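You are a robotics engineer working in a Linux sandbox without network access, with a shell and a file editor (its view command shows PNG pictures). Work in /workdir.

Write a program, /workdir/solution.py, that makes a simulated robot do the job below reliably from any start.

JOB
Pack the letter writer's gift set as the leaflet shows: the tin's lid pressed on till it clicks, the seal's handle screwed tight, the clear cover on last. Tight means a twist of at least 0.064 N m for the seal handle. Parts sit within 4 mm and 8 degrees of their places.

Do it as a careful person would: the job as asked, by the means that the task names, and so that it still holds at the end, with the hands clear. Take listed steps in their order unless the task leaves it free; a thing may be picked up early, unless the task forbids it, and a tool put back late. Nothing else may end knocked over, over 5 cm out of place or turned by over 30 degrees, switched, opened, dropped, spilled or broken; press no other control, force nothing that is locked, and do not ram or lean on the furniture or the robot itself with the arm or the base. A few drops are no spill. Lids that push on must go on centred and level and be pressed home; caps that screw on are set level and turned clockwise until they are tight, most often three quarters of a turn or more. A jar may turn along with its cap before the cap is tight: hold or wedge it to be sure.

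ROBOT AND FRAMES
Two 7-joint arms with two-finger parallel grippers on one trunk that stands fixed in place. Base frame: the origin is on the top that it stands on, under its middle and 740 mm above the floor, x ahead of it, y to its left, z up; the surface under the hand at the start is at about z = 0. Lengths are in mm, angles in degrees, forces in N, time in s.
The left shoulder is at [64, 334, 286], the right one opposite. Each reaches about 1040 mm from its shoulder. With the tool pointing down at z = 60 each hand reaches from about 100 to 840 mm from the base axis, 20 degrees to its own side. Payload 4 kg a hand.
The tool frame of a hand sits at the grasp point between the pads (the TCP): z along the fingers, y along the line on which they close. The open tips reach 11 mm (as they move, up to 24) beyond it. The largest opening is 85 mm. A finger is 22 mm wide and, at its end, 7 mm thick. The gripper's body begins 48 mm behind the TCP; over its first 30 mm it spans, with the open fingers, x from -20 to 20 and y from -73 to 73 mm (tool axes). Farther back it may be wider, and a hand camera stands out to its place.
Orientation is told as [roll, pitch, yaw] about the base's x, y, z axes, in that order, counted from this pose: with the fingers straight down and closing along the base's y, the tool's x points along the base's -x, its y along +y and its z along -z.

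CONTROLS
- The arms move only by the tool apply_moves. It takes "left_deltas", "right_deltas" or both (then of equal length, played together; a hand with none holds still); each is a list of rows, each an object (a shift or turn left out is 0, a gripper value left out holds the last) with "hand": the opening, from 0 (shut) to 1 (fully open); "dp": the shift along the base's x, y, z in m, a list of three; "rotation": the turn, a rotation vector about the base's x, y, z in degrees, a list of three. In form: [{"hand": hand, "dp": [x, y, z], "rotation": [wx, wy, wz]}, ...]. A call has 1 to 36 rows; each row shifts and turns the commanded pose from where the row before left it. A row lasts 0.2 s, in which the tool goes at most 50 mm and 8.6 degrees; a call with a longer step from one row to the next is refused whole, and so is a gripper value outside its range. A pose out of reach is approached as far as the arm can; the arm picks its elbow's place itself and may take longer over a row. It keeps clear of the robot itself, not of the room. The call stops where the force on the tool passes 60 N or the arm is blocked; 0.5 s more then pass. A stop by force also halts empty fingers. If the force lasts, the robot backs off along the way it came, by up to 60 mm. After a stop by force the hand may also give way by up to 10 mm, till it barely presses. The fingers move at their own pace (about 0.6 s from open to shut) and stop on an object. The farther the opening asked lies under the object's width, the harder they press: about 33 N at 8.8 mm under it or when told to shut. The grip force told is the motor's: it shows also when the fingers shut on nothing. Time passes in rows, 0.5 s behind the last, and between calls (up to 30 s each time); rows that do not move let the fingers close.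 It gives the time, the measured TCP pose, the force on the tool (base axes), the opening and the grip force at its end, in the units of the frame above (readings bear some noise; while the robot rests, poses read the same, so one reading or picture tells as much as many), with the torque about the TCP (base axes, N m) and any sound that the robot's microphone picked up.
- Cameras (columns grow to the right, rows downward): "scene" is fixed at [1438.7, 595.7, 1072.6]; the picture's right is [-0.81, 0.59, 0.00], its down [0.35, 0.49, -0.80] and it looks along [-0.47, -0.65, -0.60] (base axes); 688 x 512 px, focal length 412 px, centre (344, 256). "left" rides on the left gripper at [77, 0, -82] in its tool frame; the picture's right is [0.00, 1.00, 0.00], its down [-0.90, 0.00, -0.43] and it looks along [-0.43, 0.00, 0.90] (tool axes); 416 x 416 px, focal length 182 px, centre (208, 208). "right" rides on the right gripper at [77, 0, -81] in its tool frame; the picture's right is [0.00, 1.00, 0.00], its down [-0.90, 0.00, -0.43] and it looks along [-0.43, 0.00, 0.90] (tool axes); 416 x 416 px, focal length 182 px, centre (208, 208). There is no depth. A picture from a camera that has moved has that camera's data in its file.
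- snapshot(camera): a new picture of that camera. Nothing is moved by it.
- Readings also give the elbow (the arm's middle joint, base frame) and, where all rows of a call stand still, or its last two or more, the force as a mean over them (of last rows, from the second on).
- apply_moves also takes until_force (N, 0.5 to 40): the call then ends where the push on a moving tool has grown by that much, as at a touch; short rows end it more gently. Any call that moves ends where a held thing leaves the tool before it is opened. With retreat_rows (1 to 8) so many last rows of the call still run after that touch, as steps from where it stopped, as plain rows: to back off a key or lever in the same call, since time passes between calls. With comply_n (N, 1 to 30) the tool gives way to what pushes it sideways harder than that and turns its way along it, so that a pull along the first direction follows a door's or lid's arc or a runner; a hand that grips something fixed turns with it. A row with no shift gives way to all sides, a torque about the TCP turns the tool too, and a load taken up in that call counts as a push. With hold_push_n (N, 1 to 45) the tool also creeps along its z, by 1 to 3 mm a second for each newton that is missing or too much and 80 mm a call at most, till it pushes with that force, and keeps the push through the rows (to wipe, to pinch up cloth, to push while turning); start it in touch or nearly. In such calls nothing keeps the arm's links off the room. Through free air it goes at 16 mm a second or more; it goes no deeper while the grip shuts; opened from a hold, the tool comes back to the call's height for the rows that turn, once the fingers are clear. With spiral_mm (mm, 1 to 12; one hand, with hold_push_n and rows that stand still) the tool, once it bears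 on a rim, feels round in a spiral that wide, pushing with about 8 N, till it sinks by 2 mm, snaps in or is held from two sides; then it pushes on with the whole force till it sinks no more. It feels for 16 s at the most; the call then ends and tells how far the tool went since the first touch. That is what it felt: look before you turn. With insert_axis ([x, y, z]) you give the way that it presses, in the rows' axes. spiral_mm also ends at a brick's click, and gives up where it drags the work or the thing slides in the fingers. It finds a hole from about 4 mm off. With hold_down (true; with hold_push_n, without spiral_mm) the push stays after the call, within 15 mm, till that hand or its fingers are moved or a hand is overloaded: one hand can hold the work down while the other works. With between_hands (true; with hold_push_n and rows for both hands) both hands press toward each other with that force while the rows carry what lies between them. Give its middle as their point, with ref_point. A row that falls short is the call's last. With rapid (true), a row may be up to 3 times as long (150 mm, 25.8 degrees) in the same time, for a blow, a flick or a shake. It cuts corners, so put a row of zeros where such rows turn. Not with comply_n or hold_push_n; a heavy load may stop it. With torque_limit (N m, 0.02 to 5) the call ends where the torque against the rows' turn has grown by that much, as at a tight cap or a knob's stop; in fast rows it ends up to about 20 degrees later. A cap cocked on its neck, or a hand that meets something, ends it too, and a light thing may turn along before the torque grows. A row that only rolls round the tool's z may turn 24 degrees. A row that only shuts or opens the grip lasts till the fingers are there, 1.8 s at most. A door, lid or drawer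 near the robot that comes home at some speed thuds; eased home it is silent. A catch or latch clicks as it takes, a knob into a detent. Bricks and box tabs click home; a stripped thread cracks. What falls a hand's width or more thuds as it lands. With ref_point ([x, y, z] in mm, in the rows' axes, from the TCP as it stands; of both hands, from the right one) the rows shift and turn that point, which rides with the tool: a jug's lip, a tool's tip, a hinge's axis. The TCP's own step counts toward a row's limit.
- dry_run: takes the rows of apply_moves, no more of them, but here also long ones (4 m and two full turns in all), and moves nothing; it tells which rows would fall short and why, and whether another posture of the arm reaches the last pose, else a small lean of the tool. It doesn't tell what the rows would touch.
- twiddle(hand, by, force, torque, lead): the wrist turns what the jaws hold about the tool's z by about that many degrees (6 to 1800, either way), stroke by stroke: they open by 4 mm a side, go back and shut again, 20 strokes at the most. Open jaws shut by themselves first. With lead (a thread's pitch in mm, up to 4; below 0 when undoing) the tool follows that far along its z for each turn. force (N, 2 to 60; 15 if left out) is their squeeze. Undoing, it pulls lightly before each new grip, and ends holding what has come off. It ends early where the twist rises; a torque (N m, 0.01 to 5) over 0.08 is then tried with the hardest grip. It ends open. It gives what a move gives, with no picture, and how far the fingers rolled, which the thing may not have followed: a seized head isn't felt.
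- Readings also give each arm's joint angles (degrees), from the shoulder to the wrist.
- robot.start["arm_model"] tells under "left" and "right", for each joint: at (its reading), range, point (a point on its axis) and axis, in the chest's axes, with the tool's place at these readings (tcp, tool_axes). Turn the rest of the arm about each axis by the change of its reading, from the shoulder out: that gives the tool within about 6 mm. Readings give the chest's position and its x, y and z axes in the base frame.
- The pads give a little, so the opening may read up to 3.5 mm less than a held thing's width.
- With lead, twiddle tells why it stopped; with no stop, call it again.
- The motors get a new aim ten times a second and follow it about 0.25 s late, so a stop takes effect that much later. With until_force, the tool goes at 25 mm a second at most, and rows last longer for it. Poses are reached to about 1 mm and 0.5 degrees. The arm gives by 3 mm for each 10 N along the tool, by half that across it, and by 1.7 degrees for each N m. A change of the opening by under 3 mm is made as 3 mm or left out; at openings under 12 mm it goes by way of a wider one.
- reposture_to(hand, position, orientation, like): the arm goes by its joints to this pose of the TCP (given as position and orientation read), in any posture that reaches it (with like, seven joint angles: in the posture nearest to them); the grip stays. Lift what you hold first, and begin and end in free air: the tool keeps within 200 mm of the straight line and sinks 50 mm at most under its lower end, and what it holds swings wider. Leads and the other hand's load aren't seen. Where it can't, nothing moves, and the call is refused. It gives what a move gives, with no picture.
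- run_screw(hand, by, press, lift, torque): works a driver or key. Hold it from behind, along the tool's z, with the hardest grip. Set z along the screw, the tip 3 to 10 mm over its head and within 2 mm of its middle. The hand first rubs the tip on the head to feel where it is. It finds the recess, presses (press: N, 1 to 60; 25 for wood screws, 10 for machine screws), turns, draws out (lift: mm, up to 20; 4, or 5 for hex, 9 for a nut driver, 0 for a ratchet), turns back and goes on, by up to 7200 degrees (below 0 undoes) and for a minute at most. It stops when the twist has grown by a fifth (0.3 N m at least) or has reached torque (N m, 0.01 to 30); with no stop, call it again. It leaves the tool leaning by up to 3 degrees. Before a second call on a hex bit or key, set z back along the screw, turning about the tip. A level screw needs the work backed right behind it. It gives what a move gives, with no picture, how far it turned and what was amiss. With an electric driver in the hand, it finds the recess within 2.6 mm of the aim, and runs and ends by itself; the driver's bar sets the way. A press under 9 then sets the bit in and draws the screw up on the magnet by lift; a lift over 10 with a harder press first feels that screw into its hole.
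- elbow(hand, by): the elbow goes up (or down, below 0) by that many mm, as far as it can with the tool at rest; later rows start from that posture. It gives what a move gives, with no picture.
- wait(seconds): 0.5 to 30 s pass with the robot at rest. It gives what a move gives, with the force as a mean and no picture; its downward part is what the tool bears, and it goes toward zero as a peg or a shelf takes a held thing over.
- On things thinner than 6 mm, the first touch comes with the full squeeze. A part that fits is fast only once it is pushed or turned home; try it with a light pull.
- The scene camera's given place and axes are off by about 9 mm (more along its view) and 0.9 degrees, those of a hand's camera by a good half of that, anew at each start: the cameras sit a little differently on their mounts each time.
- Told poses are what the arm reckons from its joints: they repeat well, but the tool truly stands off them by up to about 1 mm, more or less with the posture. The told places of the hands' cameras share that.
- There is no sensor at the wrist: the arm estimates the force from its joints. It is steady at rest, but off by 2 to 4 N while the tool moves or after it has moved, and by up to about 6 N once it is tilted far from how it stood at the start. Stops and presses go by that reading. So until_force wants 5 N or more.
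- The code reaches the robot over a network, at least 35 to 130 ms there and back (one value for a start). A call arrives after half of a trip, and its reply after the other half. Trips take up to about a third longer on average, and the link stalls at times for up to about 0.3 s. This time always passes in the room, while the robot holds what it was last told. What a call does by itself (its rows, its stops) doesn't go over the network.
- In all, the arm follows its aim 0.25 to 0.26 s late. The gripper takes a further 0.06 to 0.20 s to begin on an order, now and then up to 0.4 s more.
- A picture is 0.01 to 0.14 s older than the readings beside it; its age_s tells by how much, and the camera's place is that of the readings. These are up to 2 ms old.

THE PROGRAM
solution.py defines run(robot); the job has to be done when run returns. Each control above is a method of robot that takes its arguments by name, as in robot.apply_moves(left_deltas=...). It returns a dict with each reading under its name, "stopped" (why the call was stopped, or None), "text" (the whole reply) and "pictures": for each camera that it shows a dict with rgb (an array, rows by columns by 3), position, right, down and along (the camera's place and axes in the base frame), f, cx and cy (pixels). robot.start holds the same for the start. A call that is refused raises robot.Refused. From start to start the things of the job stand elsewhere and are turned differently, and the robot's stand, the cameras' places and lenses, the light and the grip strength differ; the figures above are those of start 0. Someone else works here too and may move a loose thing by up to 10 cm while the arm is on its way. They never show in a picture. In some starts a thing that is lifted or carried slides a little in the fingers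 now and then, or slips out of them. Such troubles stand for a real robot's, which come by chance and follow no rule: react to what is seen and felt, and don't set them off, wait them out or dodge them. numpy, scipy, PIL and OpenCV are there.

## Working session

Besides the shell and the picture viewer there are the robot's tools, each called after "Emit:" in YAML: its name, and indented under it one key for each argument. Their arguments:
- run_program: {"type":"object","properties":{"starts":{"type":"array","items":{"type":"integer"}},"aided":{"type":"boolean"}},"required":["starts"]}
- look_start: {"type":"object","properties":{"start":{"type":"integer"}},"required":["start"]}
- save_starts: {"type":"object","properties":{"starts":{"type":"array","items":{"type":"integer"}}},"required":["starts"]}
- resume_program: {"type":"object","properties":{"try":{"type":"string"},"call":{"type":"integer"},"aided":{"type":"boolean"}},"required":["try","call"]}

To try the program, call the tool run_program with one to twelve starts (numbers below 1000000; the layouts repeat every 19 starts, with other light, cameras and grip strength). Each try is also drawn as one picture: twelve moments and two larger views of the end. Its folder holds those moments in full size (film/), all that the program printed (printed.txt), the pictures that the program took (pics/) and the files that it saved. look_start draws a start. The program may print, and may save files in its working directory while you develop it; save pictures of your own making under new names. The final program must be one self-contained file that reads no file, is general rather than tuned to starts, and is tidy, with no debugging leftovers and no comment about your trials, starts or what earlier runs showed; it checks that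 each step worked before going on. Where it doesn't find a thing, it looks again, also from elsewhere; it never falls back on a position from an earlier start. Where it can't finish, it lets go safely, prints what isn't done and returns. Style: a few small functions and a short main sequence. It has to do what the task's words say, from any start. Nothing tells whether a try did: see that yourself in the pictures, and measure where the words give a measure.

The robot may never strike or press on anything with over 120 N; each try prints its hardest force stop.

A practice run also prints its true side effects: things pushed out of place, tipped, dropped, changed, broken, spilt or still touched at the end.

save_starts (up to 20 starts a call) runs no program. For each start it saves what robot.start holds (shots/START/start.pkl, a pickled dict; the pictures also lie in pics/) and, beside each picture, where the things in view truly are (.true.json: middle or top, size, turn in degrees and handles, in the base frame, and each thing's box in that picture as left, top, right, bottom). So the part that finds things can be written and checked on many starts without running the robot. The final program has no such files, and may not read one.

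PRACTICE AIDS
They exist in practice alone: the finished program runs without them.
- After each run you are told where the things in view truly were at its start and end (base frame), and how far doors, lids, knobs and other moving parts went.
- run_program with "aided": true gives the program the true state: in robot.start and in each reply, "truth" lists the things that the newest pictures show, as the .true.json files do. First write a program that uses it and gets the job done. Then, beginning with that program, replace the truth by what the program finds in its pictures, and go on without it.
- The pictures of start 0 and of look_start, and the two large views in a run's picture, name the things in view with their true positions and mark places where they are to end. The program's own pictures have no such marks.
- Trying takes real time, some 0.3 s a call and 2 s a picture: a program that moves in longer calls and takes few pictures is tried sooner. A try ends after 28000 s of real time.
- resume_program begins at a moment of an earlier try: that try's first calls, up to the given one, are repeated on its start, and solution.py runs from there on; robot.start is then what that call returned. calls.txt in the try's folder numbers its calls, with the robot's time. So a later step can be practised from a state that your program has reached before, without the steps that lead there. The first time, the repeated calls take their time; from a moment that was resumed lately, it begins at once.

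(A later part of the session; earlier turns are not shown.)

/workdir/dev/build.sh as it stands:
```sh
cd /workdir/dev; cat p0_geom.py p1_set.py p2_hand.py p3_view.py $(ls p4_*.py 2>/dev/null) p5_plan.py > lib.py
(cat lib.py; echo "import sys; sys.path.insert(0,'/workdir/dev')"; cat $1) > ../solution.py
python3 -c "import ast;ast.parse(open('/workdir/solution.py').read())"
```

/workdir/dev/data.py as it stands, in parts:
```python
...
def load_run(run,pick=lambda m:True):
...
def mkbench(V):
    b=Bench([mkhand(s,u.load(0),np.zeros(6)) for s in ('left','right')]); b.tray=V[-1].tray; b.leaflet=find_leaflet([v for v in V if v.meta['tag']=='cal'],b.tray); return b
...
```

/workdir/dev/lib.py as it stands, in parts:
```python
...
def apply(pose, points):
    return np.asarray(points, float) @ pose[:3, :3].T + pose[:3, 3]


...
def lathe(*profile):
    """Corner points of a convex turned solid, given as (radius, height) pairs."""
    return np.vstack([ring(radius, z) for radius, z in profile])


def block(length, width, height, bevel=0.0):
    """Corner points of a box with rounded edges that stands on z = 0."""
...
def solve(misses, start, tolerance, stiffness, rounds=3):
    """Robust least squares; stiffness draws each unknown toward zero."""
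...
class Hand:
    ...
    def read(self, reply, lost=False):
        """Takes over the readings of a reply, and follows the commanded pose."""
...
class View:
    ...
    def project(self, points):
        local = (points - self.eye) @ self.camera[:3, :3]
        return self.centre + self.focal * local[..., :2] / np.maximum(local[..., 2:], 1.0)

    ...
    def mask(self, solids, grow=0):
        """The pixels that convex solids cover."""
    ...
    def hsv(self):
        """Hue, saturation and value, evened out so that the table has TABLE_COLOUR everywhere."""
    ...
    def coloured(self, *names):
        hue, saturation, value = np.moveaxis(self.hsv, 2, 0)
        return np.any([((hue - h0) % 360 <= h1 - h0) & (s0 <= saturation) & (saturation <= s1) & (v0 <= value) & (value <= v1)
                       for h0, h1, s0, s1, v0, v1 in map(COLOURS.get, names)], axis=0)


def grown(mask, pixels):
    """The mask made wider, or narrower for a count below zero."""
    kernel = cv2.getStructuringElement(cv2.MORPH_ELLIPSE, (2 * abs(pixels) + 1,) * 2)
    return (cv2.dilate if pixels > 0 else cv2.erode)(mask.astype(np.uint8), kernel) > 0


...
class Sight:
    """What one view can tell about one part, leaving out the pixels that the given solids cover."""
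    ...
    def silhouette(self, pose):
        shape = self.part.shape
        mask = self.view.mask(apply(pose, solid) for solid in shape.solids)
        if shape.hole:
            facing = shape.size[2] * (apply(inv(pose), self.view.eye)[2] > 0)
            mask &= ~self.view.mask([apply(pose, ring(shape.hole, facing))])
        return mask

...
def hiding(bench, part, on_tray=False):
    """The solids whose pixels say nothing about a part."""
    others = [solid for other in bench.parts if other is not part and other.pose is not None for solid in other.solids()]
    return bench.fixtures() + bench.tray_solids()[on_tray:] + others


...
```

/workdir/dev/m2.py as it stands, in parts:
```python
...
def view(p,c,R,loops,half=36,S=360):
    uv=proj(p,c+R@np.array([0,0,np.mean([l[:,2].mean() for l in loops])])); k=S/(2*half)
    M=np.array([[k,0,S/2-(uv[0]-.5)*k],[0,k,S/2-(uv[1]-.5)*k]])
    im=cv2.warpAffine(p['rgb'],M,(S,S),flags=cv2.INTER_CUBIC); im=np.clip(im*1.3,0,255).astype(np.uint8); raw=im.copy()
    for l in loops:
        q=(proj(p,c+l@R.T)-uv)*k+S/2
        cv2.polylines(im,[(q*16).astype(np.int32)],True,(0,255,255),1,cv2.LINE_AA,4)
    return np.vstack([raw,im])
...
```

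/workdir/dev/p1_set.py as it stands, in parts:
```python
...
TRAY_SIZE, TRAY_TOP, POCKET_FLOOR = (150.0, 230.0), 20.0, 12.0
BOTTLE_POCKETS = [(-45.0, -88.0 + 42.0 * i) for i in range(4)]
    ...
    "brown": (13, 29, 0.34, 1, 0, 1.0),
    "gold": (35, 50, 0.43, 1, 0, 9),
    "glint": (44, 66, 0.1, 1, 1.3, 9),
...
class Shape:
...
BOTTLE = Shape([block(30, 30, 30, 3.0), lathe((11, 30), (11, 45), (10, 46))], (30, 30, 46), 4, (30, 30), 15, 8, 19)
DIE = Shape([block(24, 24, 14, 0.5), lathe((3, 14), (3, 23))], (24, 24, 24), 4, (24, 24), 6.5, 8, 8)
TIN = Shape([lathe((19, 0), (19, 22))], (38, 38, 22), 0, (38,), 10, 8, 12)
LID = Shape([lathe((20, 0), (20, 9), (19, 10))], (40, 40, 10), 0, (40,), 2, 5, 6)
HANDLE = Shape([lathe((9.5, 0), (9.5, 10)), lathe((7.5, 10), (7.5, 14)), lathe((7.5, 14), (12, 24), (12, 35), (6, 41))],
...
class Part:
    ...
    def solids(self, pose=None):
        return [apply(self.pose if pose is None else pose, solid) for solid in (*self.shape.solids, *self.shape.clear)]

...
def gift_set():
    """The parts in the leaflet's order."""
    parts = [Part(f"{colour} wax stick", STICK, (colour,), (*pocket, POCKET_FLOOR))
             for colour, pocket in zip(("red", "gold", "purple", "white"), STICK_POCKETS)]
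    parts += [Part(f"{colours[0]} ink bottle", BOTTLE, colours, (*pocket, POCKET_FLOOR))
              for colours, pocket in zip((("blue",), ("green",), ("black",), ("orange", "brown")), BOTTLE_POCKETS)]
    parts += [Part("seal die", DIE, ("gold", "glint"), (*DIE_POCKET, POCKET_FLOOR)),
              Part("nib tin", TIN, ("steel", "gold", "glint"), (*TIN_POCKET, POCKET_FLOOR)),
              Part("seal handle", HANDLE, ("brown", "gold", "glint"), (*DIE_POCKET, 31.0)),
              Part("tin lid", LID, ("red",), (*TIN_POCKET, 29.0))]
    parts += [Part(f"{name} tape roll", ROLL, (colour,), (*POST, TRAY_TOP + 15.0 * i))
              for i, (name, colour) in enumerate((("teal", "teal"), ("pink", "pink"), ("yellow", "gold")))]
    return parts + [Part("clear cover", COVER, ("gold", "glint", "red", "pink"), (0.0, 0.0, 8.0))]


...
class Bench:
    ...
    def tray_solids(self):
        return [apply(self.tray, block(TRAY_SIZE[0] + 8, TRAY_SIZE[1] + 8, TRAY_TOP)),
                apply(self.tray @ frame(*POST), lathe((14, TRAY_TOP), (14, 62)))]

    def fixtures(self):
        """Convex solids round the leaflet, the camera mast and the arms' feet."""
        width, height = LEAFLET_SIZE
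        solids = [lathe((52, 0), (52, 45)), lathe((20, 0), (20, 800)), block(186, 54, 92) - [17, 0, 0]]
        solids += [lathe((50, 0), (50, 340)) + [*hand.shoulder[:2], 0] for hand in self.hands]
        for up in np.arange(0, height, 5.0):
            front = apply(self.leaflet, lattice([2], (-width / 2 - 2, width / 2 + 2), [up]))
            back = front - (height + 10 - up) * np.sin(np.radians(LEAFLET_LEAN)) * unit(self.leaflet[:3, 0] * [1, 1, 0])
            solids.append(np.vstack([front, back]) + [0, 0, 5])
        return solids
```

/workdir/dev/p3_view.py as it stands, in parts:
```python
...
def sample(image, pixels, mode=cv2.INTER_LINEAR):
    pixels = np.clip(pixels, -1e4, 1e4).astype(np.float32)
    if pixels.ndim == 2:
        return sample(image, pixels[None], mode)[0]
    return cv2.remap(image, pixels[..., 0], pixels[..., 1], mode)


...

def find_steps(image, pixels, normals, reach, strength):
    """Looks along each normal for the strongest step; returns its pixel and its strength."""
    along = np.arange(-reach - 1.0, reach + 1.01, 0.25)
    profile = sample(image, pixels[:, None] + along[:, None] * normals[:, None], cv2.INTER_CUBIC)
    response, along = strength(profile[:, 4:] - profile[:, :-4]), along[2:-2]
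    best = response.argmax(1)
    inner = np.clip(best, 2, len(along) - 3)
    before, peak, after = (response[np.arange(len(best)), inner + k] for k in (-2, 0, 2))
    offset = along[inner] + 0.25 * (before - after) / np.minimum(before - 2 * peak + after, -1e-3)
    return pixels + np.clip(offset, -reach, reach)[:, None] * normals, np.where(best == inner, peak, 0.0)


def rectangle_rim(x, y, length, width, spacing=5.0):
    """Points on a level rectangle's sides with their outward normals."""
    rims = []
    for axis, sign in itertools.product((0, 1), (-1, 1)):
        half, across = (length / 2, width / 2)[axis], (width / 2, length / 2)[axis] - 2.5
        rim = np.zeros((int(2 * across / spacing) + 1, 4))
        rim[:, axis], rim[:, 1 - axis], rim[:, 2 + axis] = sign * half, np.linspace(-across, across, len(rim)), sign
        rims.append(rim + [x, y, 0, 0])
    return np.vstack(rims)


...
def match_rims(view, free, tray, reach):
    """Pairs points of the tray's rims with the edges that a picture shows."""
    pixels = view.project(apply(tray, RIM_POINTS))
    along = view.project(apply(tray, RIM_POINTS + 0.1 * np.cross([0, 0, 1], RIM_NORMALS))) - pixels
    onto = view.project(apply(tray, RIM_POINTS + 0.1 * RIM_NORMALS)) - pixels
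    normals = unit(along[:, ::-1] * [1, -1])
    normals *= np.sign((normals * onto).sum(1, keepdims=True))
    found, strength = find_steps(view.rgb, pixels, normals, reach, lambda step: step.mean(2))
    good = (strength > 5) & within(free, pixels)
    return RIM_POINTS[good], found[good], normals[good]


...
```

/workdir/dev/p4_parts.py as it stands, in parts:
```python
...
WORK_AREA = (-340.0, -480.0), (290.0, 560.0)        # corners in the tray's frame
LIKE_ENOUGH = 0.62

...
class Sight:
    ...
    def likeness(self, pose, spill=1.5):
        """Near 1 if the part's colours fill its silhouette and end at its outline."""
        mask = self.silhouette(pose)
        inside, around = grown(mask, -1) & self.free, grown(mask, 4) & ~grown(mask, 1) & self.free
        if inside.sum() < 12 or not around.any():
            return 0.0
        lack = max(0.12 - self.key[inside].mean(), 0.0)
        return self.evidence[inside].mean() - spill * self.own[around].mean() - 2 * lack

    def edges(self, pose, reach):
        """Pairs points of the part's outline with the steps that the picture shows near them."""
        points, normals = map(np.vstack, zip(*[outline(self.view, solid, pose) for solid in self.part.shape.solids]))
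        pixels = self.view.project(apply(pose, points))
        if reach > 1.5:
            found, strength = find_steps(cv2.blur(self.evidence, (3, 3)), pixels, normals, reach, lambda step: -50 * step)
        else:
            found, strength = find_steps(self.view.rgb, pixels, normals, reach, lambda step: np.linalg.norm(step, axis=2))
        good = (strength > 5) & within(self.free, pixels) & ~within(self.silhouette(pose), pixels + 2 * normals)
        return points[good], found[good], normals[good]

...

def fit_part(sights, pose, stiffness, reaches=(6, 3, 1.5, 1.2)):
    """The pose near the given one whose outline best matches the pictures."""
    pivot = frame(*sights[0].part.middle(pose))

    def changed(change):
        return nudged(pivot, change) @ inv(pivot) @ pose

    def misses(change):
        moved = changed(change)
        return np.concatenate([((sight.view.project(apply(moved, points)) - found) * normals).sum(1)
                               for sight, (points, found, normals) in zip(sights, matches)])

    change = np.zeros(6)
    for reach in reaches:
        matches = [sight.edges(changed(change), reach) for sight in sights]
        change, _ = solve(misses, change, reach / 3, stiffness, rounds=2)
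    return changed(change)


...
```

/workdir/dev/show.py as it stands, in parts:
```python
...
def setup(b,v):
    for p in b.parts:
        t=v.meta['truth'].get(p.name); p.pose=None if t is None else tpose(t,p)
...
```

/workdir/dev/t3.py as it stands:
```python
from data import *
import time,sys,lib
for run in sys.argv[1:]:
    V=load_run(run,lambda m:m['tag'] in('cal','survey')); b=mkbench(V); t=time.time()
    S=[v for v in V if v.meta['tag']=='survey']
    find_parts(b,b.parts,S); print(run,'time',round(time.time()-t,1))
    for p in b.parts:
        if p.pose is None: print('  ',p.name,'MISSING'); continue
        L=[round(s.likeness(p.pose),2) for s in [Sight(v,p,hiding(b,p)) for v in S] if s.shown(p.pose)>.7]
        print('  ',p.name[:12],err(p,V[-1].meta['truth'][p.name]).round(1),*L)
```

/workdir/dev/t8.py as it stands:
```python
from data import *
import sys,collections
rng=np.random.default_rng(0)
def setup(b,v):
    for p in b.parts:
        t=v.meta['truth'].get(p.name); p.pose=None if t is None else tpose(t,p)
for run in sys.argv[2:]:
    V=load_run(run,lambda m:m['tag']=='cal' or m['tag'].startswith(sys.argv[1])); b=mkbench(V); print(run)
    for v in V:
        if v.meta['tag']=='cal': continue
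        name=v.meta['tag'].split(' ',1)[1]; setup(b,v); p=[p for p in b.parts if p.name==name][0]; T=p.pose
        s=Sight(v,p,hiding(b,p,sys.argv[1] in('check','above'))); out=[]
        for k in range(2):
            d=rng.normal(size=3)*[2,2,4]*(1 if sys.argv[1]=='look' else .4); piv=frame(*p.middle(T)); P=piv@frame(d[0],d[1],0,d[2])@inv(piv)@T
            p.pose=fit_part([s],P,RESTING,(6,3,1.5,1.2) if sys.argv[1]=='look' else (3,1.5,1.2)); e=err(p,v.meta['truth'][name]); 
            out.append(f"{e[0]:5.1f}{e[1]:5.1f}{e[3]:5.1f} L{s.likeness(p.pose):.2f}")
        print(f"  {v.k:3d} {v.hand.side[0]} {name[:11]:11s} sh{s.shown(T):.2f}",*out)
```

View /workdir/pics/a.png

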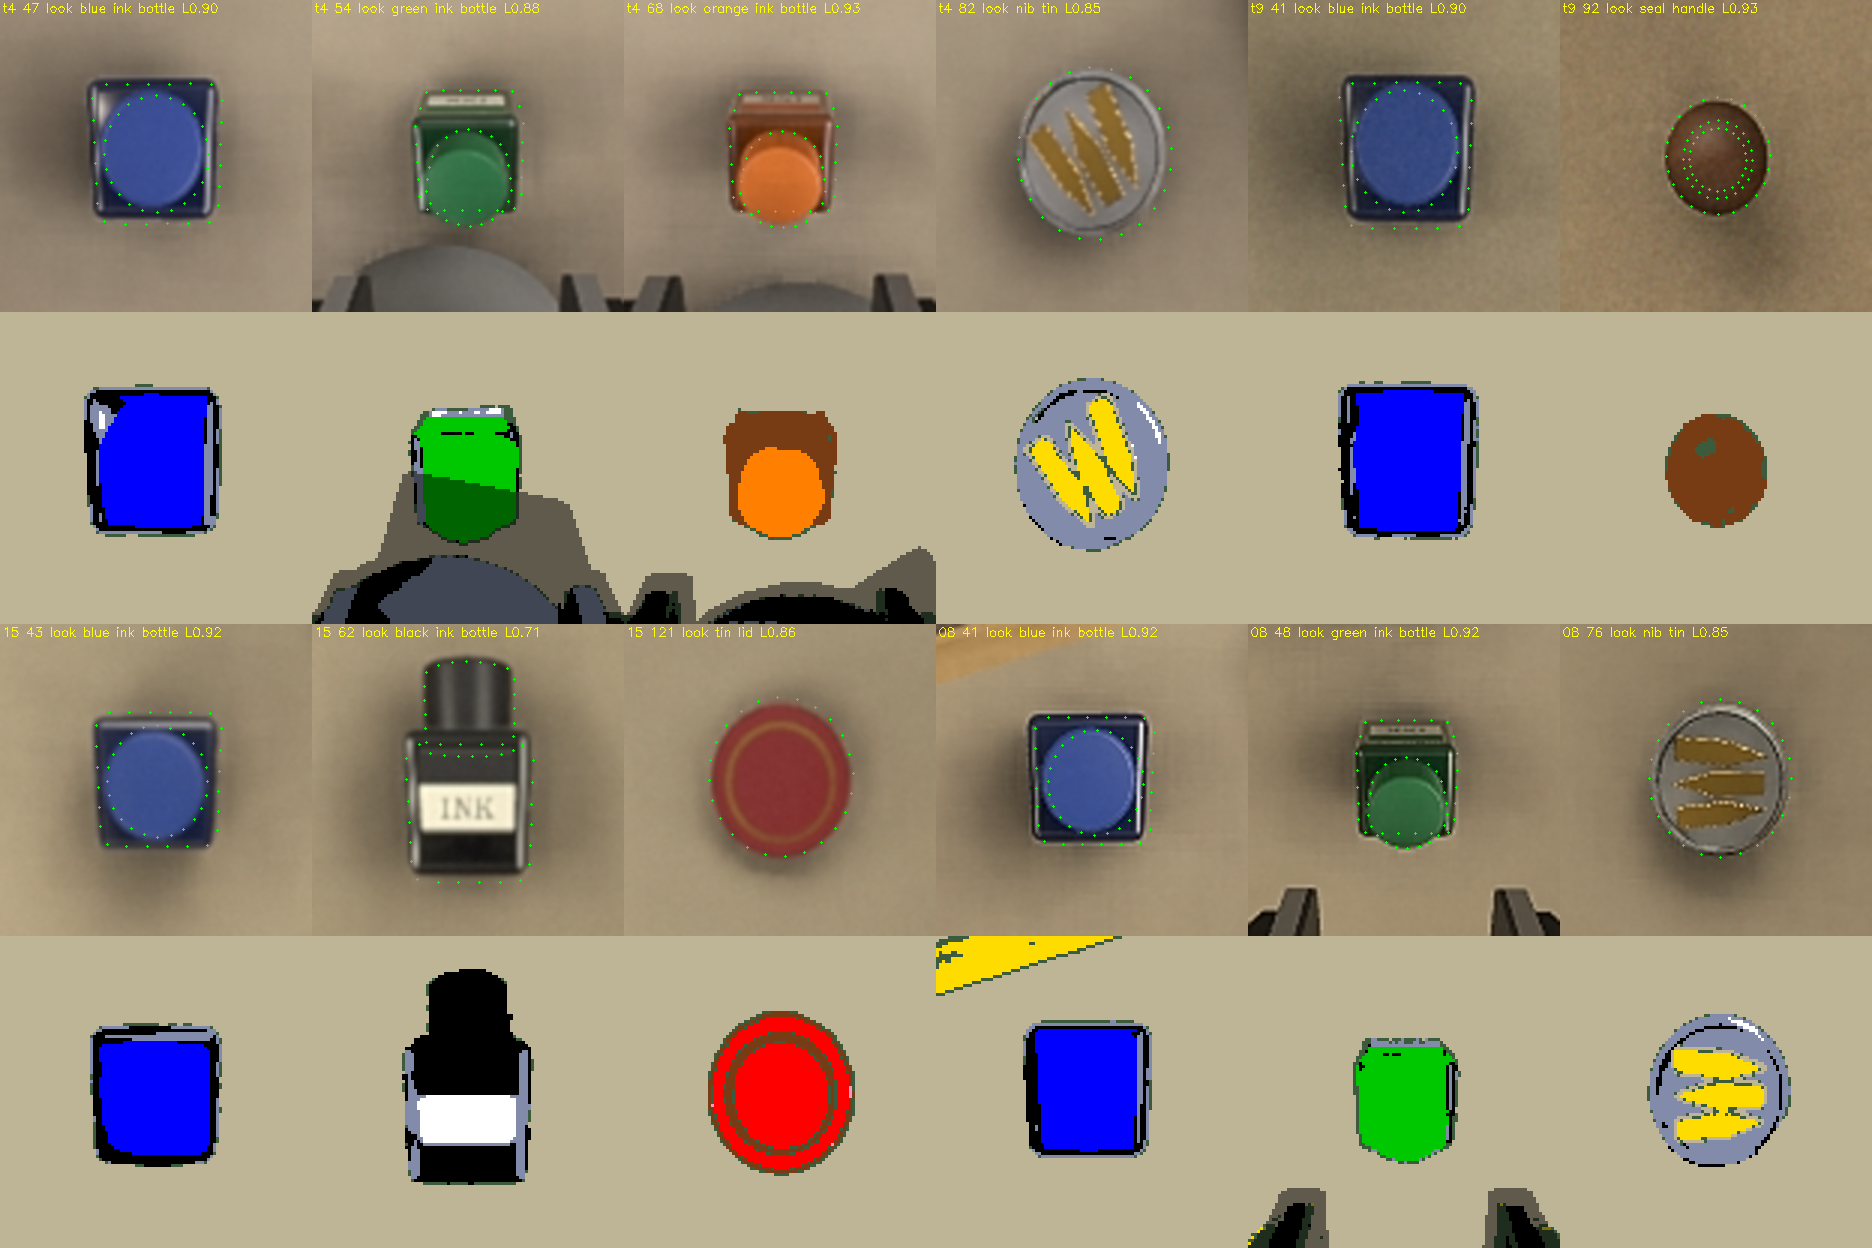

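```bash
cd /workdir/dev; cat > t9.py <<'E'
from data import *
from show import setup
import collections
acc=collections.defaultdict(list)
for run in ('008','009_start4','009_start9','009_start15'):
    V=load_run(run,lambda m:m['tag'] in('cal','survey') or m['tag'].startswith('look')); b=mkbench(V)
    for v in V:
        setup(b,v)
        allm=v.mask([s for p in b.parts if p.pose is not None for s in p.solids()]+b.fixtures()+b.tray_solids(),5)
        if v.meta['tag']=='survey':
            m=grown(v.coloured('gold','brown','orange')&v.free&~allm&(v.hsv[...,2]>.8),-1); acc[run,'wood'].append(v.hsv[m])
        for p in b.parts:
            if p.name[:4] in('gold','yell') or p.name in('seal die',):
                if p.pose is None or p.pose[2,3]>5: continue
                s=Sight(v,p,hiding(b,p)); m=grown(s.silhouette(p.pose),-2)&s.free; acc[run,p.name[:8]].append(v.hsv[m])
for k in sorted(acc,key=lambda k:k[::-1]):
    a=np.vstack(acc[k]); print(k,len(a),*[np.percentile(a[:,i],[3,15,50,85,97]).round(2 if i else 1) for i in range(3)])
E
python3 t9.py
```

```text
('008', 'gold wax') 5300 [37.5 38.1 39.4 40.  40.5] [0.58 0.63 0.69 0.72 0.75] [0.7  0.79 1.21 1.31 1.34]
('009_start15', 'gold wax') 5513 [37.  38.1 40.2 40.7 41. ] [0.58 0.62 0.68 0.7  0.7 ] [0.66 0.79 1.23 1.29 1.33]
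('009_start4', 'gold wax') 6328 [36.7 37.8 40.  40.7 41. ] [0.52 0.61 0.68 0.7  0.72] [0.64 0.76 1.24 1.33 1.4 ]
('009_start9', 'gold wax') 7583 [37.7 38.4 39.3 40.3 41. ] [0.54 0.59 0.67 0.72 0.75] [0.62 0.87 1.26 1.33 1.37]
('008', 'seal die') 4740 [36.7 37.3 38.8 40.  53.4] [0.32 0.62 0.68 0.76 0.79] [0.54 0.65 0.84 1.21 1.55]
('009_start15', 'seal die') 3032 [35.3 37.2 39.8 49.3 56.3] [0.24 0.46 0.66 0.71 0.78] [0.51 0.68 0.98 1.44 1.53]
('009_start4', 'seal die') 1216 [35.6 38.1 39.9 50.7 56.3] [0.3  0.43 0.66 0.69 0.78] [0.51 0.78 0.96 1.28 1.44]
('009_start9', 'seal die') 3370 [36.1 38.4 39.9 45.  56.1] [0.31 0.52 0.67 0.7  0.79] [0.54 0.78 1.01 1.53 1.73]
('008', 'wood') 3942 [35.1 35.3 35.7 44.8 45.7] [0.44 0.46 0.48 0.68 0.73] [1.07 1.15 1.23 1.4  1.46]
('009_start15', 'wood') 3775 [35.1 35.3 35.6 44.7 45.2] [0.45 0.46 0.48 0.7  0.73] [1.02 1.09 1.18 1.39 1.45]
('009_start4', 'wood') 3833 [35.2 35.3 35.6 35.9 36.1] [0.44 0.45 0.47 0.48 0.49] [1.09 1.19 1.24 1.27 1.31]
('009_start9', 'wood') 1731 [35.2 35.4 35.8 36.2 36.6] [0.44 0.45 0.47 0.48 0.49] [1.09 1.15 1.22 1.26 1.28]
('008', 'yellow t') 614 [39.  39.8 40.9 43.  43.4] [0.59 0.61 0.66 0.75 0.78] [0.49 0.57 0.67 1.53 1.62]
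('009_start15', 'yellow t') 2849 [39.5 40.4 42.7 43.7 49.5] [0.47 0.55 0.63 0.71 0.75] [0.64 0.77 1.24 1.51 1.57]
('009_start4', 'yellow t') 3329 [39.5 40.3 41.5 42.5 44.9] [0.5  0.58 0.63 0.69 0.72] [0.64 0.72 1.04 1.5  1.73]
('009_start9', 'yellow t') 1397 [38.9 39.9 41.1 42.8 43.3] [0.56 0.6  0.65 0.72 0.76] [0.56 0.6  0.74 1.47 1.51]
```

```bash
cd /workdir/dev; python3 - <<'E'
s=open('p1_set.py').read()
s=s.replace('"gold": (35, 50, 0.43, 1, 0, 9)','"gold": (35, 50, 0.52, 1, 0, 9)')
s=s.replace('''(("blue",), ("green",), ("black",), ("orange", "brown")), BOTTLE_POCKETS)]''','''inks, BOTTLE_POCKETS)]''')
s=s.replace('''    parts += [Part(f"{colours[0]} ink bottle", BOTTLE, colours, (*pocket, POCKET_FLOOR))
              for colours, pocket in zip(inks, BOTTLE_POCKETS)]''','''    inks = ("blue", "black", "steel"), ("green", "black", "steel"), ("black", "steel"), ("orange", "brown", "steel")
    parts += [Part(f"{colours[0]} ink bottle", BOTTLE, colours, (*pocket, POCKET_FLOOR))
              for colours, pocket in zip(inks, BOTTLE_POCKETS)]''')
s=s.replace("block(186, 54, 92) - [17, 0, 0]","block(186, 54, 47) + [-17, 0, 45]")
s=s.replace('Part("tin lid", LID, ("red",)','Part("tin lid", LID, ("red", "brown")')
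s=s.replace("LID = Shape([lathe((20, 0), (20, 9), (19, 10))]","LID = Shape([lathe((19.7, 0), (19.7, 9), (19, 10))]")
s=s.replace("TIN = Shape([lathe((19, 0), (19, 22))]","TIN = Shape([lathe((18.7, 0), (18.7, 21))]")
open('p1_set.py','w').write(s)
s=open('p4_parts.py').read()
s=s.replace("- 2 * lack","- 5 * lack").replace("LIKE_ENOUGH = 0.62","LIKE_ENOUGH = 0.55")
open('p4_parts.py','w').write(s)
E
sh build.sh /dev/null; (python3 t3.py 008 009_start4 > /tmp/a.txt & python3 t3.py 009_start9 009_start15 > /tmp/b.txt; wait); paste /tmp/a.txt /tmp/b.txt | column -t -s$'\t' | cut -c1-150;  python3 t8.py look 008 009_start4 009_start9 009_start15 | grep -E "ink|tin|start"
```

```text
   41 l blue ink bo sh1.00   1.0  1.1  0.5 L0.93   1.0  1.4  0.6 L0.98
   48 l green ink b sh1.00  -1.8  0.0  1.3 L0.97  -1.8  0.0  1.2 L0.97
   55 l black ink b sh1.00   0.3  0.5  0.0 L0.94   0.3  0.5  0.1 L0.94
   62 l orange ink  sh1.00   0.6  0.6 -0.5 L0.99   0.6  0.6 -0.5 L0.99
   76 l nib tin     sh1.00   0.0  0.4  0.0 L0.82   0.2  0.3  0.0 L0.83
   81 l nib tin     sh1.00   1.0  1.2  0.0 L0.84   1.0  1.2  0.0 L0.84
  105 l tin lid     sh1.00  -0.5  1.2  0.0 L0.97  -0.5  1.2  0.0 L0.97
  114 l tin lid     sh0.00  -2.6  1.3  0.0 L0.00   2.6 -1.5  0.0 L0.00
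  123 l tin lid     sh0.00  -0.6  3.1  0.0 L0.00  -1.5  0.5  0.0 L0.00
  132 l tin lid     sh0.00   0.3 -1.2  0.0 L0.00  -2.8  1.0  0.0 L0.00
  148 r pink tape r sh1.00   1.2 -0.3  0.0 L1.00   1.2 -0.3  0.0 L1.00
009_start4
   47 r blue ink bo sh1.00  -0.5  1.3 -1.0 L0.98  -1.3  1.6 -0.2 L0.94
   54 r green ink b sh1.00  -1.9  0.8  0.8 L0.99  -1.9  0.8  0.9 L0.99
   61 l black ink b sh1.00  -0.6  1.3  0.5 L0.97  -0.6  1.3  0.5 L0.97
   68 r orange ink  sh1.00  -1.2  0.1  0.9 L0.96  -1.2 -0.1  0.4 L0.96
   82 r nib tin     sh1.00   0.1  1.0  0.0 L0.83   0.1  1.0  0.0 L0.83
  105 l tin lid     sh1.00  -0.5  1.3  0.0 L0.96  -0.5  1.4  0.0 L0.96
  121 r pink tape r sh1.00  -0.5  0.9  0.0 L0.99  -0.5  0.8  0.0 L1.00
009_start9
   41 r blue ink bo sh1.00   0.5  1.4 -0.4 L0.92   0.8  1.2 -0.3 L0.97
   50 l green ink b sh1.00   0.8  0.3  0.5 L1.00   0.8  0.3  0.5 L1.00
   57 r black ink b sh1.00   1.0  0.7 -0.1 L0.95   1.0  0.7 -0.1 L0.95
   64 l orange ink  sh1.00  -0.9  1.2  0.8 L0.95  -0.9  1.2  0.8 L0.95
   78 l nib tin     sh1.00   0.1  0.8  0.0 L0.85  -0.1  0.7  0.0 L0.85
  101 l tin lid     sh1.00  -0.1  0.6  0.0 L0.98  -0.1  0.6  0.0 L0.98
  117 r pink tape r sh1.00   0.1  0.5  0.0 L1.00   0.1  0.5  0.0 L1.00
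009_start15
   43 l blue ink bo sh1.00   0.3  0.9 -0.2 L1.00   0.3  0.9 -0.2 L1.00
   50 l green ink b sh1.00   0.9  0.2 -0.3 L1.00   0.9  0.2 -0.3 L1.00
   57 l black ink b sh1.00   0.5  0.4 -0.5 L0.93   0.4  0.4  0.1 L0.93
   62 l black ink b sh1.00   1.0  0.9  1.9 L0.91   0.0  1.0  2.5 L0.86
   69 l black ink b sh1.00   0.0  0.4 -0.2 L0.94   0.0  0.4 -0.3 L0.94
   82 r orange ink  sh1.00  -1.3 -0.9 -0.0 L0.99  -1.2 -0.7 -0.0 L0.99
   98 r nib tin     sh1.00  -0.9  0.3  0.0 L0.84  -0.9  0.3  0.0 L0.84
  121 l tin lid     sh1.00  -0.3  0.9  0.0 L0.96  -0.3  0.9  0.0 L0.96
  137 r pink tape r sh1.00  -0.3  0.4  0.0 L1.00  -0.3  0.4  0.0 L1.00bash: column: command not found
```

```bash
cd /workdir/dev; python3 - <<'E'
s=open('p4_parts.py').read()
s=s.replace('''        return np.concatenate([((sight.view.project(apply(moved, points)) - found) * normals).sum(1)
                               for sight, (points, found, normals) in zip(sights, matches)])

    change = np.zeros(6)
    for reach in reaches:
        matches = [sight.edges(changed(change), reach) for sight in sights]
        change, _ = solve(misses, change, reach / 3, stiffness, rounds=2)
''','''        return np.concatenate([((sight.view.project(apply(moved, points)) - found) * normals).sum(1) + change[6]
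                               for sight, (points, found, normals) in zip(sights, matches)])

    change = np.zeros(7)    # shift, turn, and by how many pixels the part looks swollen
    for reach in reaches:
        matches = [sight.edges(changed(change), reach) for sight in sights]
        change, _ = solve(misses, change * [1, 1, 1, 1, 1, 1, 0], reach / 2.5, np.r_[stiffness, 1.0])
''')
open('p4_parts.py','w').write(s)
E
sh build.sh /dev/null; cat /tmp/a.txt /tmp/b.txt | awk '{printf "%s%s", $0, (NR%2?" | ":"\n")}' | tr -s ' ' | cut -c1-170;  python3 t8.py look 008 009_start4 009_start9 009_start15 | grep -E "ink|tin|start" | grep -v sh0.00
```

```text
008 time 7.2 | red wax stic [-0.1 0.4 -0.5 0.3] 0.98 0.97
 gold wax sti [-0. 0.3 -0.5 0.1] 0.99 0.96 1.0 | purple wax s [ 0.6 0.2 -0.5 -0.3] 0.99 0.96
 white wax st [ 0.1 -0. -0.5 0.3] 0.84 0.83 0.82 | blue ink bot [ 2.2 -0.1 -0. -4.2]
 green ink bo [0.1 0.9 0. 2.2] 0.94 0.93 0.97 | black ink bo [ 0.1 0.5 0. -0.3] 0.85 0.79
 orange ink b [ 0.5 0.5 -0. -0. ] 1.0 0.85 | seal die [0.4 0.6 0. 0.6] 0.98 0.92 0.98
 nib tin [ 0.1 0.3 -0. 0. ] 0.37 0.71 0.77 0.76 | seal handle [ 1. -0.6 -0.4 0.1] 0.92 0.96 0.93 0.85
 tin lid [-0.3 0.9 -0. 0. ] 0.88 0.93 0.97 | teal tape ro [ 0.9 -0.7 -0.5 0. ] 0.97 0.89
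 pink tape ro [ 1.3 -0.6 -0.5 0. ] 0.99 0.98 | yellow tape roll MISSING
 clear cover [ 0.8 -0.4 -0.5 -0.6] 0.96 0.9 | 009_start4 time 10.4
 red wax stic [-0.9 1. -0.5 0.5] 0.96 0.99 0.92 0.95 | gold wax sti [-0.4 2.9 -0.5 -0.3] 0.99 0.93
 purple wax s [-0.9 1.3 -0.5 0.2] 0.97 0.96 1.0 | white wax st [-1.1 1.6 -0.5 -0.1] 1.0 0.82
 blue ink bot [-0.9 1.4 0. -0.2] 0.97 0.99 | green ink bo [-0.1 0.2 -0. 6.1] 0.98
 black ink bo [-0.6 1.2 0. 1.3] 0.62 0.69 0.68 0.83 | orange ink b [-1. 1.6 0. -1. ] 0.89 0.95
 seal die [0.5 1.4 0. 0.7] 0.96 0.84 | nib tin [ 0.3 1.1 -0. 0. ] 0.68 0.69 0.83 0.83
 seal handle [-0.5 1.5 -0.4 0.3] 0.88 0.96 0.89 0.86 | tin lid [-0.9 1.6 -0. 0. ] 0.63 0.86 0.88 0.7
 teal tape ro [-0.3 0.9 -0.5 0. ] 0.88 0.99 0.8 0.85 | pink tape ro [-0.7 1. -0.5 0. ] 0.98 1.0 0.93 0.75
 yellow tape [-0.1 1.1 -0.5 0. ] 0.94 0.85 0.89 | clear cover [-0.1 0.6 -0.5 0.1] 0.91 0.86
009_start9 time 9.5 | red wax stic [ 0.8 0.2 -0.5 -0. ] 1.0 0.97
 gold wax sti [ 0.5 0.5 -0.5 0.4] 0.97 0.78 0.96 | purple wax s [ 0.2 0.8 -0.5 0. ] 0.98 0.97 0.99
 white wax st [ 1. 0.4 -0.5 0.3] 0.88 0.98 0.84 0.7 | blue ink bot [ 1.1 0.4 0. -1.3] 0.96 1.0
 green ink bo [0.6 0.2 0. 2.9] 0.98 0.89 0.89 | black ink bo [ 0.5 0.7 -0. -1.8] 0.8 0.78 0.94
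 orange ink b [-0.9 -2.9 -0. 3.3] 0.8 0.85 0.93 | seal die [ 0.4 0. 0. -0.6] 0.98 0.98 0.92
 nib tin [ 0.5 -0.2 -0. 0. ] 0.55 0.73 0.77 0.71 | seal handle [ 0.5 0.5 -0.4 0.6] 0.92 0.93 0.88 0.93
 tin lid [ 0.3 0.2 -0. 0. ] 0.96 0.8 | teal tape ro [ 0.7 -0.1 -0.5 0. ] 0.96 0.94 0.81
 pink tape ro [ 0.5 0.2 -0.5 0. ] 0.99 1.0 0.74 | yellow tape [ 0.1 -0.2 -0.5 0. ] 0.99 0.92
 clear cover [ 0.4 -0.2 -0.5 -0.5] 0.96 0.9 | 009_start15 time 6.6
 red wax stic [ 0.6 0.7 -0.5 -0.7] 0.96 0.97 0.95 | gold wax sti [ 0.1 0.7 -0.5 -0.1] 0.98 0.98
 purple wax s [-0.8 0.4 -0.5 0.1] 0.94 0.92 | white wax st [ 0.4 0.9 -0.5 0.2] 0.8 0.99 0.83
 blue ink bot [ 0.4 1. -0. -1.1] 0.98 0.95 | green ink bo [-0.3 0.7 -0. 0.3] 0.98 0.84
 black ink bo [ 0. 0.1 -0. 3.3] 0.73 0.71 0.71 | orange ink b [-2.1 0.6 -0. 1.3] 0.83 0.94
 seal die [-1.4 0.8 0. -3.6] 0.98 0.95 | nib tin [-1.4 -0.3 -0. 0. ] 0.63 0.72
 seal handle [ 0. 0.5 -0.4 0.6] 0.94 0.89 | tin lid [-1.7 0.3 -0. 0. ] 0.66 0.93
 teal tape ro [-0.6 0.6 -0.5 0. ] 1.0 | pink tape ro [-1. 0.5 -0.5 0. ] 1.0 0.96
 yellow tape [-1.1 1.2 -0.5 0. ] 0.99 | clear cover [-1. 0.8 -0.5 0.3] 0.86
   41 l blue ink bo sh1.00   1.3  2.2  0.2 L0.89   1.3  2.2  0.3 L0.89
   48 l green ink b sh1.00  -1.5  0.2  1.1 L0.96  -1.6  0.2  1.1 L0.96
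   55 l black ink b sh1.00   0.3  0.5  0.1 L0.94   0.3  0.5  0.0 L0.94
   62 l orange ink  sh1.00   0.6  0.6 -0.5 L0.99   0.6  0.6 -0.6 L0.99
   76 l nib tin     sh1.00   0.1  0.4  0.0 L0.82   0.1  0.3  0.0 L0.82
   81 l nib tin     sh1.00   0.9  0.8  0.0 L0.84   0.8  0.7  0.0 L0.84
  105 l tin lid     sh1.00  -0.4  1.2  0.0 L0.97  -0.5  1.2  0.0 L0.97
  148 r pink tape r sh1.00   1.2 -0.3  0.0 L1.00   1.2 -0.3  0.0 L1.00
009_start4
   47 r blue ink bo sh1.00  -1.3  1.7 -0.1 L0.94  -1.2  1.7 -0.1 L0.94
   54 r green ink b sh1.00  -1.5  0.5  0.8 L0.98  -1.5  0.5  0.6 L0.99
   61 l black ink b sh1.00  -0.6  1.4  0.4 L0.97  -0.7  1.4  0.4 L0.97
   68 r orange ink  sh1.00  -1.3  0.2  0.1 L0.96  -1.3  0.2  0.1 L0.96
   82 r nib tin     sh1.00   0.1  0.9  0.0 L0.83   0.1  0.9  0.0 L0.82
  105 l tin lid     sh1.00  -0.4  1.3  0.0 L0.97  -0.4  1.3  0.0 L0.97
  121 r pink tape r sh1.00  -0.5  0.8  0.0 L1.00  -0.5  0.8  0.0 L1.00
009_start9
   41 r blue ink bo sh1.00   1.3  1.0 -0.7 L0.99   1.3  1.0 -0.6 L0.99
   50 l green ink b sh1.00   0.8  0.3  0.4 L1.00   0.8  0.3  0.4 L0.99
   57 r black ink b sh1.00   1.0  0.7 -0.0 L0.95   1.0  0.7 -0.0 L0.95
   64 l orange ink  sh1.00  -0.8  1.2  0.8 L0.95  -0.8  1.1  0.8 L0.95
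   78 l nib tin     sh1.00   0.3  0.7  0.0 L0.85   0.2  0.6  0.0 L0.85
  101 l tin lid     sh1.00  -0.1  0.5  0.0 L0.98  -0.1  0.5  0.0 L0.98
  117 r pink tape r sh1.00   0.1  0.4  0.0 L1.00   0.1  0.4  0.0 L1.00
009_start15
   43 l blue ink bo sh1.00   0.3  0.9 -0.3 L1.00   0.3  0.9 -0.3 L1.00
   50 l green ink b sh1.00   0.9  0.2 -0.3 L1.00   0.9  0.2 -0.3 L1.00
   57 l black ink b sh1.00   0.4  0.7  0.0 L0.93   0.4  0.7 -0.1 L0.93
   62 l black ink b sh1.00   1.2  1.0  1.4 L0.91   1.2  0.9  1.3 L0.91
   69 l black ink b sh1.00   0.0  0.4 -0.3 L0.94   0.0  0.4 -0.3 L0.94
   82 r orange ink  sh1.00  -1.3 -1.3 -0.2 L0.98  -1.3 -1.3 -0.1 L0.98
   98 r nib tin     sh1.00  -0.8  0.5  0.0 L0.84  -0.9  0.4  0.0 L0.83
  121 l tin lid     sh1.00  -0.2  0.9  0.0 L0.96  -0.2  0.9  0.0 L0.96
  137 r pink tape r sh1.00  -0.3  0.3  0.0 L1.00  -0.3  0.3  0.0 L1.00
```

```bash
cd /workdir/dev; python3 - <<'E'
s=open('p3_view.py').read()
s=s.replace('''def find_steps(image, pixels, normals, reach, strength):
    """Looks along each normal for the strongest step; returns its pixel and its strength."""
    along = np.arange(-reach - 1.0, reach + 1.01, 0.25)
    profile = sample(image, pixels[:, None] + along[:, None] * normals[:, None], cv2.INTER_CUBIC)
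    response, along = strength(profile[:, 4:] - profile[:, :-4]), along[2:-2]
''','''def find_steps(image, pixels, normals, reach, level):
    """Looks along each normal for the steepest rise in level(colours); returns its pixel and its strength."""
    along = np.arange(-reach - 1.0, reach + 1.01, 0.25)
    profile = level(sample(image, pixels[:, None] + along[:, None] * normals[:, None], cv2.INTER_CUBIC))
    response, along = profile[:, 4:] - profile[:, :-4], along[2:-2]
''')
s=s.replace("lambda step: step.mean(2))","lambda colours: colours.mean(2))")
s=s.replace('''def rectangle_rim(''','''def contrast(colours):
    """The greatest difference so far from the colour at which each row begins."""
    return np.maximum.accumulate(np.linalg.norm(colours - colours[:, :1], axis=2), axis=1)


def rectangle_rim(''')
open('p3_view.py','w').write(s)
s=open('p4_parts.py').read()
s=s.replace('''        if reach > 1.5:
            found, strength = find_steps(cv2.blur(self.evidence, (3, 3)), pixels, normals, reach, lambda step: -50 * step)
        else:
            found, strength = find_steps(self.view.rgb, pixels, normals, reach, lambda step: np.linalg.norm(step, axis=2))
''','''        if reach > 2:
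            found, strength = find_steps(cv2.blur(self.evidence, (3, 3)), pixels, -normals, reach, lambda own: 50 * own)
        else:
            found, strength = find_steps(self.view.rgb, pixels, -normals, reach, contrast)
''')
s=s.replace("reaches=(6, 3, 1.5, 1.2)","reaches=(6, 3, 2, 1.5)")
open('p4_parts.py','w').write(s)
E
sed -i 's/(6,3,1.5,1.2)/(6,3,2,1.5)/; s/(3,1.5,1.2)/(3,2,1.5)/' t8.py
sh build.sh /dev/null; python3 t8.py look 008 009_start4 009_start9 009_start15 | grep -v sh0.00 | cut -c1-50 | awk '{printf "%s%s", $0, (NR%2?" | ":"\n")}'
```

```text
008 |    13 r red wax sti sh1.00   1.1 -0.1  0.1 L0.98  
   20 r gold wax st sh1.00   0.7 -0.4  0.2 L0.99   |    27 l purple wax  sh1.00   0.8 -0.2 -0.3 L1.00  
   34 l white wax s sh1.00   0.2  0.5  0.1 L1.00   |    41 l blue ink bo sh1.00   1.1  1.4  0.4 L0.98  
   48 l green ink b sh1.00   0.1  0.2  0.7 L0.93   |    55 l black ink b sh1.00   0.3  0.5  0.0 L0.93  
   62 l orange ink  sh1.00   0.6  0.6 -0.3 L0.99   |    69 l seal die    sh1.00  -0.0  1.3  1.6 L0.98  
   76 l nib tin     sh1.00  -0.1  0.5  0.0 L0.82   |    81 l nib tin     sh1.00   0.9  1.0  0.0 L0.84  
   88 l seal handle sh1.00   1.3  0.4  0.8 L0.97   |    95 l seal handle sh1.00   1.0  0.5  0.0 L0.96  
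  105 l tin lid     sh1.00  -0.5  1.2  0.0 L0.97   |   141 r teal tape r sh1.00   0.7 -0.4  0.0 L1.00  
  148 r pink tape r sh1.00   1.2 -0.3  0.0 L1.00   |   155 r yellow tape sh1.00   0.5 -0.8  0.0 L0.99  
  162 r clear cover sh0.98   1.1 -0.3 -0.5 L0.99   | 009_start4
   13 r red wax sti sh1.00  -0.3  0.9  0.3 L1.00   |    15 r red wax sti sh1.00   0.4  1.1 -0.1 L1.00  
   22 r gold wax st sh1.00   0.0  1.4 -0.1 L1.00   |    31 r purple wax  sh1.00  -0.8  1.2  0.0 L1.00  
   38 r white wax s sh1.00  -0.5  1.4 -0.1 L1.00   |    47 r blue ink bo sh1.00  -0.4  1.3 -0.4 L0.98  
   54 r green ink b sh1.00  -1.8  0.9  1.7 L0.99   |    61 l black ink b sh1.00  -0.5  1.2  0.2 L0.97  
   68 r orange ink  sh1.00  -0.6  0.6  0.5 L0.95   |    75 r seal die    sh1.00   0.0  1.5  0.3 L0.97  
   82 r nib tin     sh1.00   0.1  0.9  0.0 L0.83   |    89 l seal handle sh1.00   0.3  1.3  0.4 L0.95  
   96 l seal handle sh1.00  -0.2  0.6  0.0 L0.97   |   105 l tin lid     sh1.00  -0.4  1.3  0.0 L0.97  
  114 r teal tape r sh1.00  -0.6  1.1  0.0 L0.99   |   121 r pink tape r sh1.00  -0.5  0.8  0.0 L1.00  
  128 r yellow tape sh1.00  -0.5  1.3  0.0 L0.99   |   135 r clear cover sh0.96   0.1  0.2  0.1 L0.99  
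009_start9 |    13 r red wax sti sh1.00   0.9 -0.1 -0.0 L1.00  
   20 r gold wax st sh1.00   0.2  0.6  0.1 L0.99   |    27 r purple wax  sh1.00   0.7  0.9  0.2 L1.00  
   34 r white wax s sh1.00   0.4  0.2 -0.2 L1.00   |    41 r blue ink bo sh1.00   1.2  1.0 -0.4 L0.99  
   50 l green ink b sh1.00   0.7  0.3  0.8 L0.99   |    57 r black ink b sh1.00   1.0  0.6 -0.2 L0.95  
   64 l orange ink  sh1.00  -0.8  1.1  0.7 L0.95   |    71 r seal die    sh1.00   0.7  0.4 -0.5 L1.00  
   78 l nib tin     sh1.00   0.2  0.6  0.0 L0.85   |    85 l seal handle sh1.00   0.4  1.0  0.0 L0.96  
   92 l seal handle sh1.00   0.1  0.6  0.0 L0.95   |   101 l tin lid     sh1.00  -0.1  0.5  0.0 L0.98  
  110 r teal tape r sh1.00   0.6  0.1  0.0 L0.99   |   117 r pink tape r sh1.00   0.1  0.4  0.0 L1.00  
  124 r yellow tape sh1.00   0.9  0.3  0.0 L0.99   |   127 r yellow tape sh1.00   0.3  0.2  0.0 L0.98  
  134 r clear cover sh0.96   0.4  0.0 -0.5 L0.99   | 009_start15
   13 l red wax sti sh1.00   0.9  1.1 -0.5 L1.00   |    21 l gold wax st sh1.00   0.5  0.6 -0.2 L1.00  
   36 l white wax s sh1.00   0.5  1.1  0.2 L1.00   |    43 l blue ink bo sh1.00   0.4  0.9 -0.2 L0.98  
   50 l green ink b sh1.00   0.9  0.2 -0.3 L1.00   |    57 l black ink b sh1.00   0.5 -0.1  0.3 L0.94  
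   62 l black ink b sh1.00   1.2  0.3  0.8 L0.92   |    69 l black ink b sh1.00   0.0  0.4 -0.3 L0.94  
   82 r orange ink  sh1.00  -1.2 -0.7 -0.2 L0.99   |    91 r seal die    sh1.00  -1.5  1.2 -0.1 L0.98  
   98 r nib tin     sh1.00  -0.9  0.4  0.0 L0.83   |   105 l seal handle sh1.00   0.4  0.5  0.3 L0.96  
  112 l seal handle sh1.00  -0.0  0.6  0.0 L0.96   |   121 l tin lid     sh1.00  -0.2  0.9  0.0 L0.96  
  130 r teal tape r sh1.00  -0.5  1.2  0.0 L1.00   |   137 r pink tape r sh1.00  -0.3  0.3  0.0 L1.00  
  146 r yellow tape sh1.00  -1.5  1.3  0.0 L0.99   |   153 r clear cover sh0.98  -1.5  0.9  0.4 L0.99  
```

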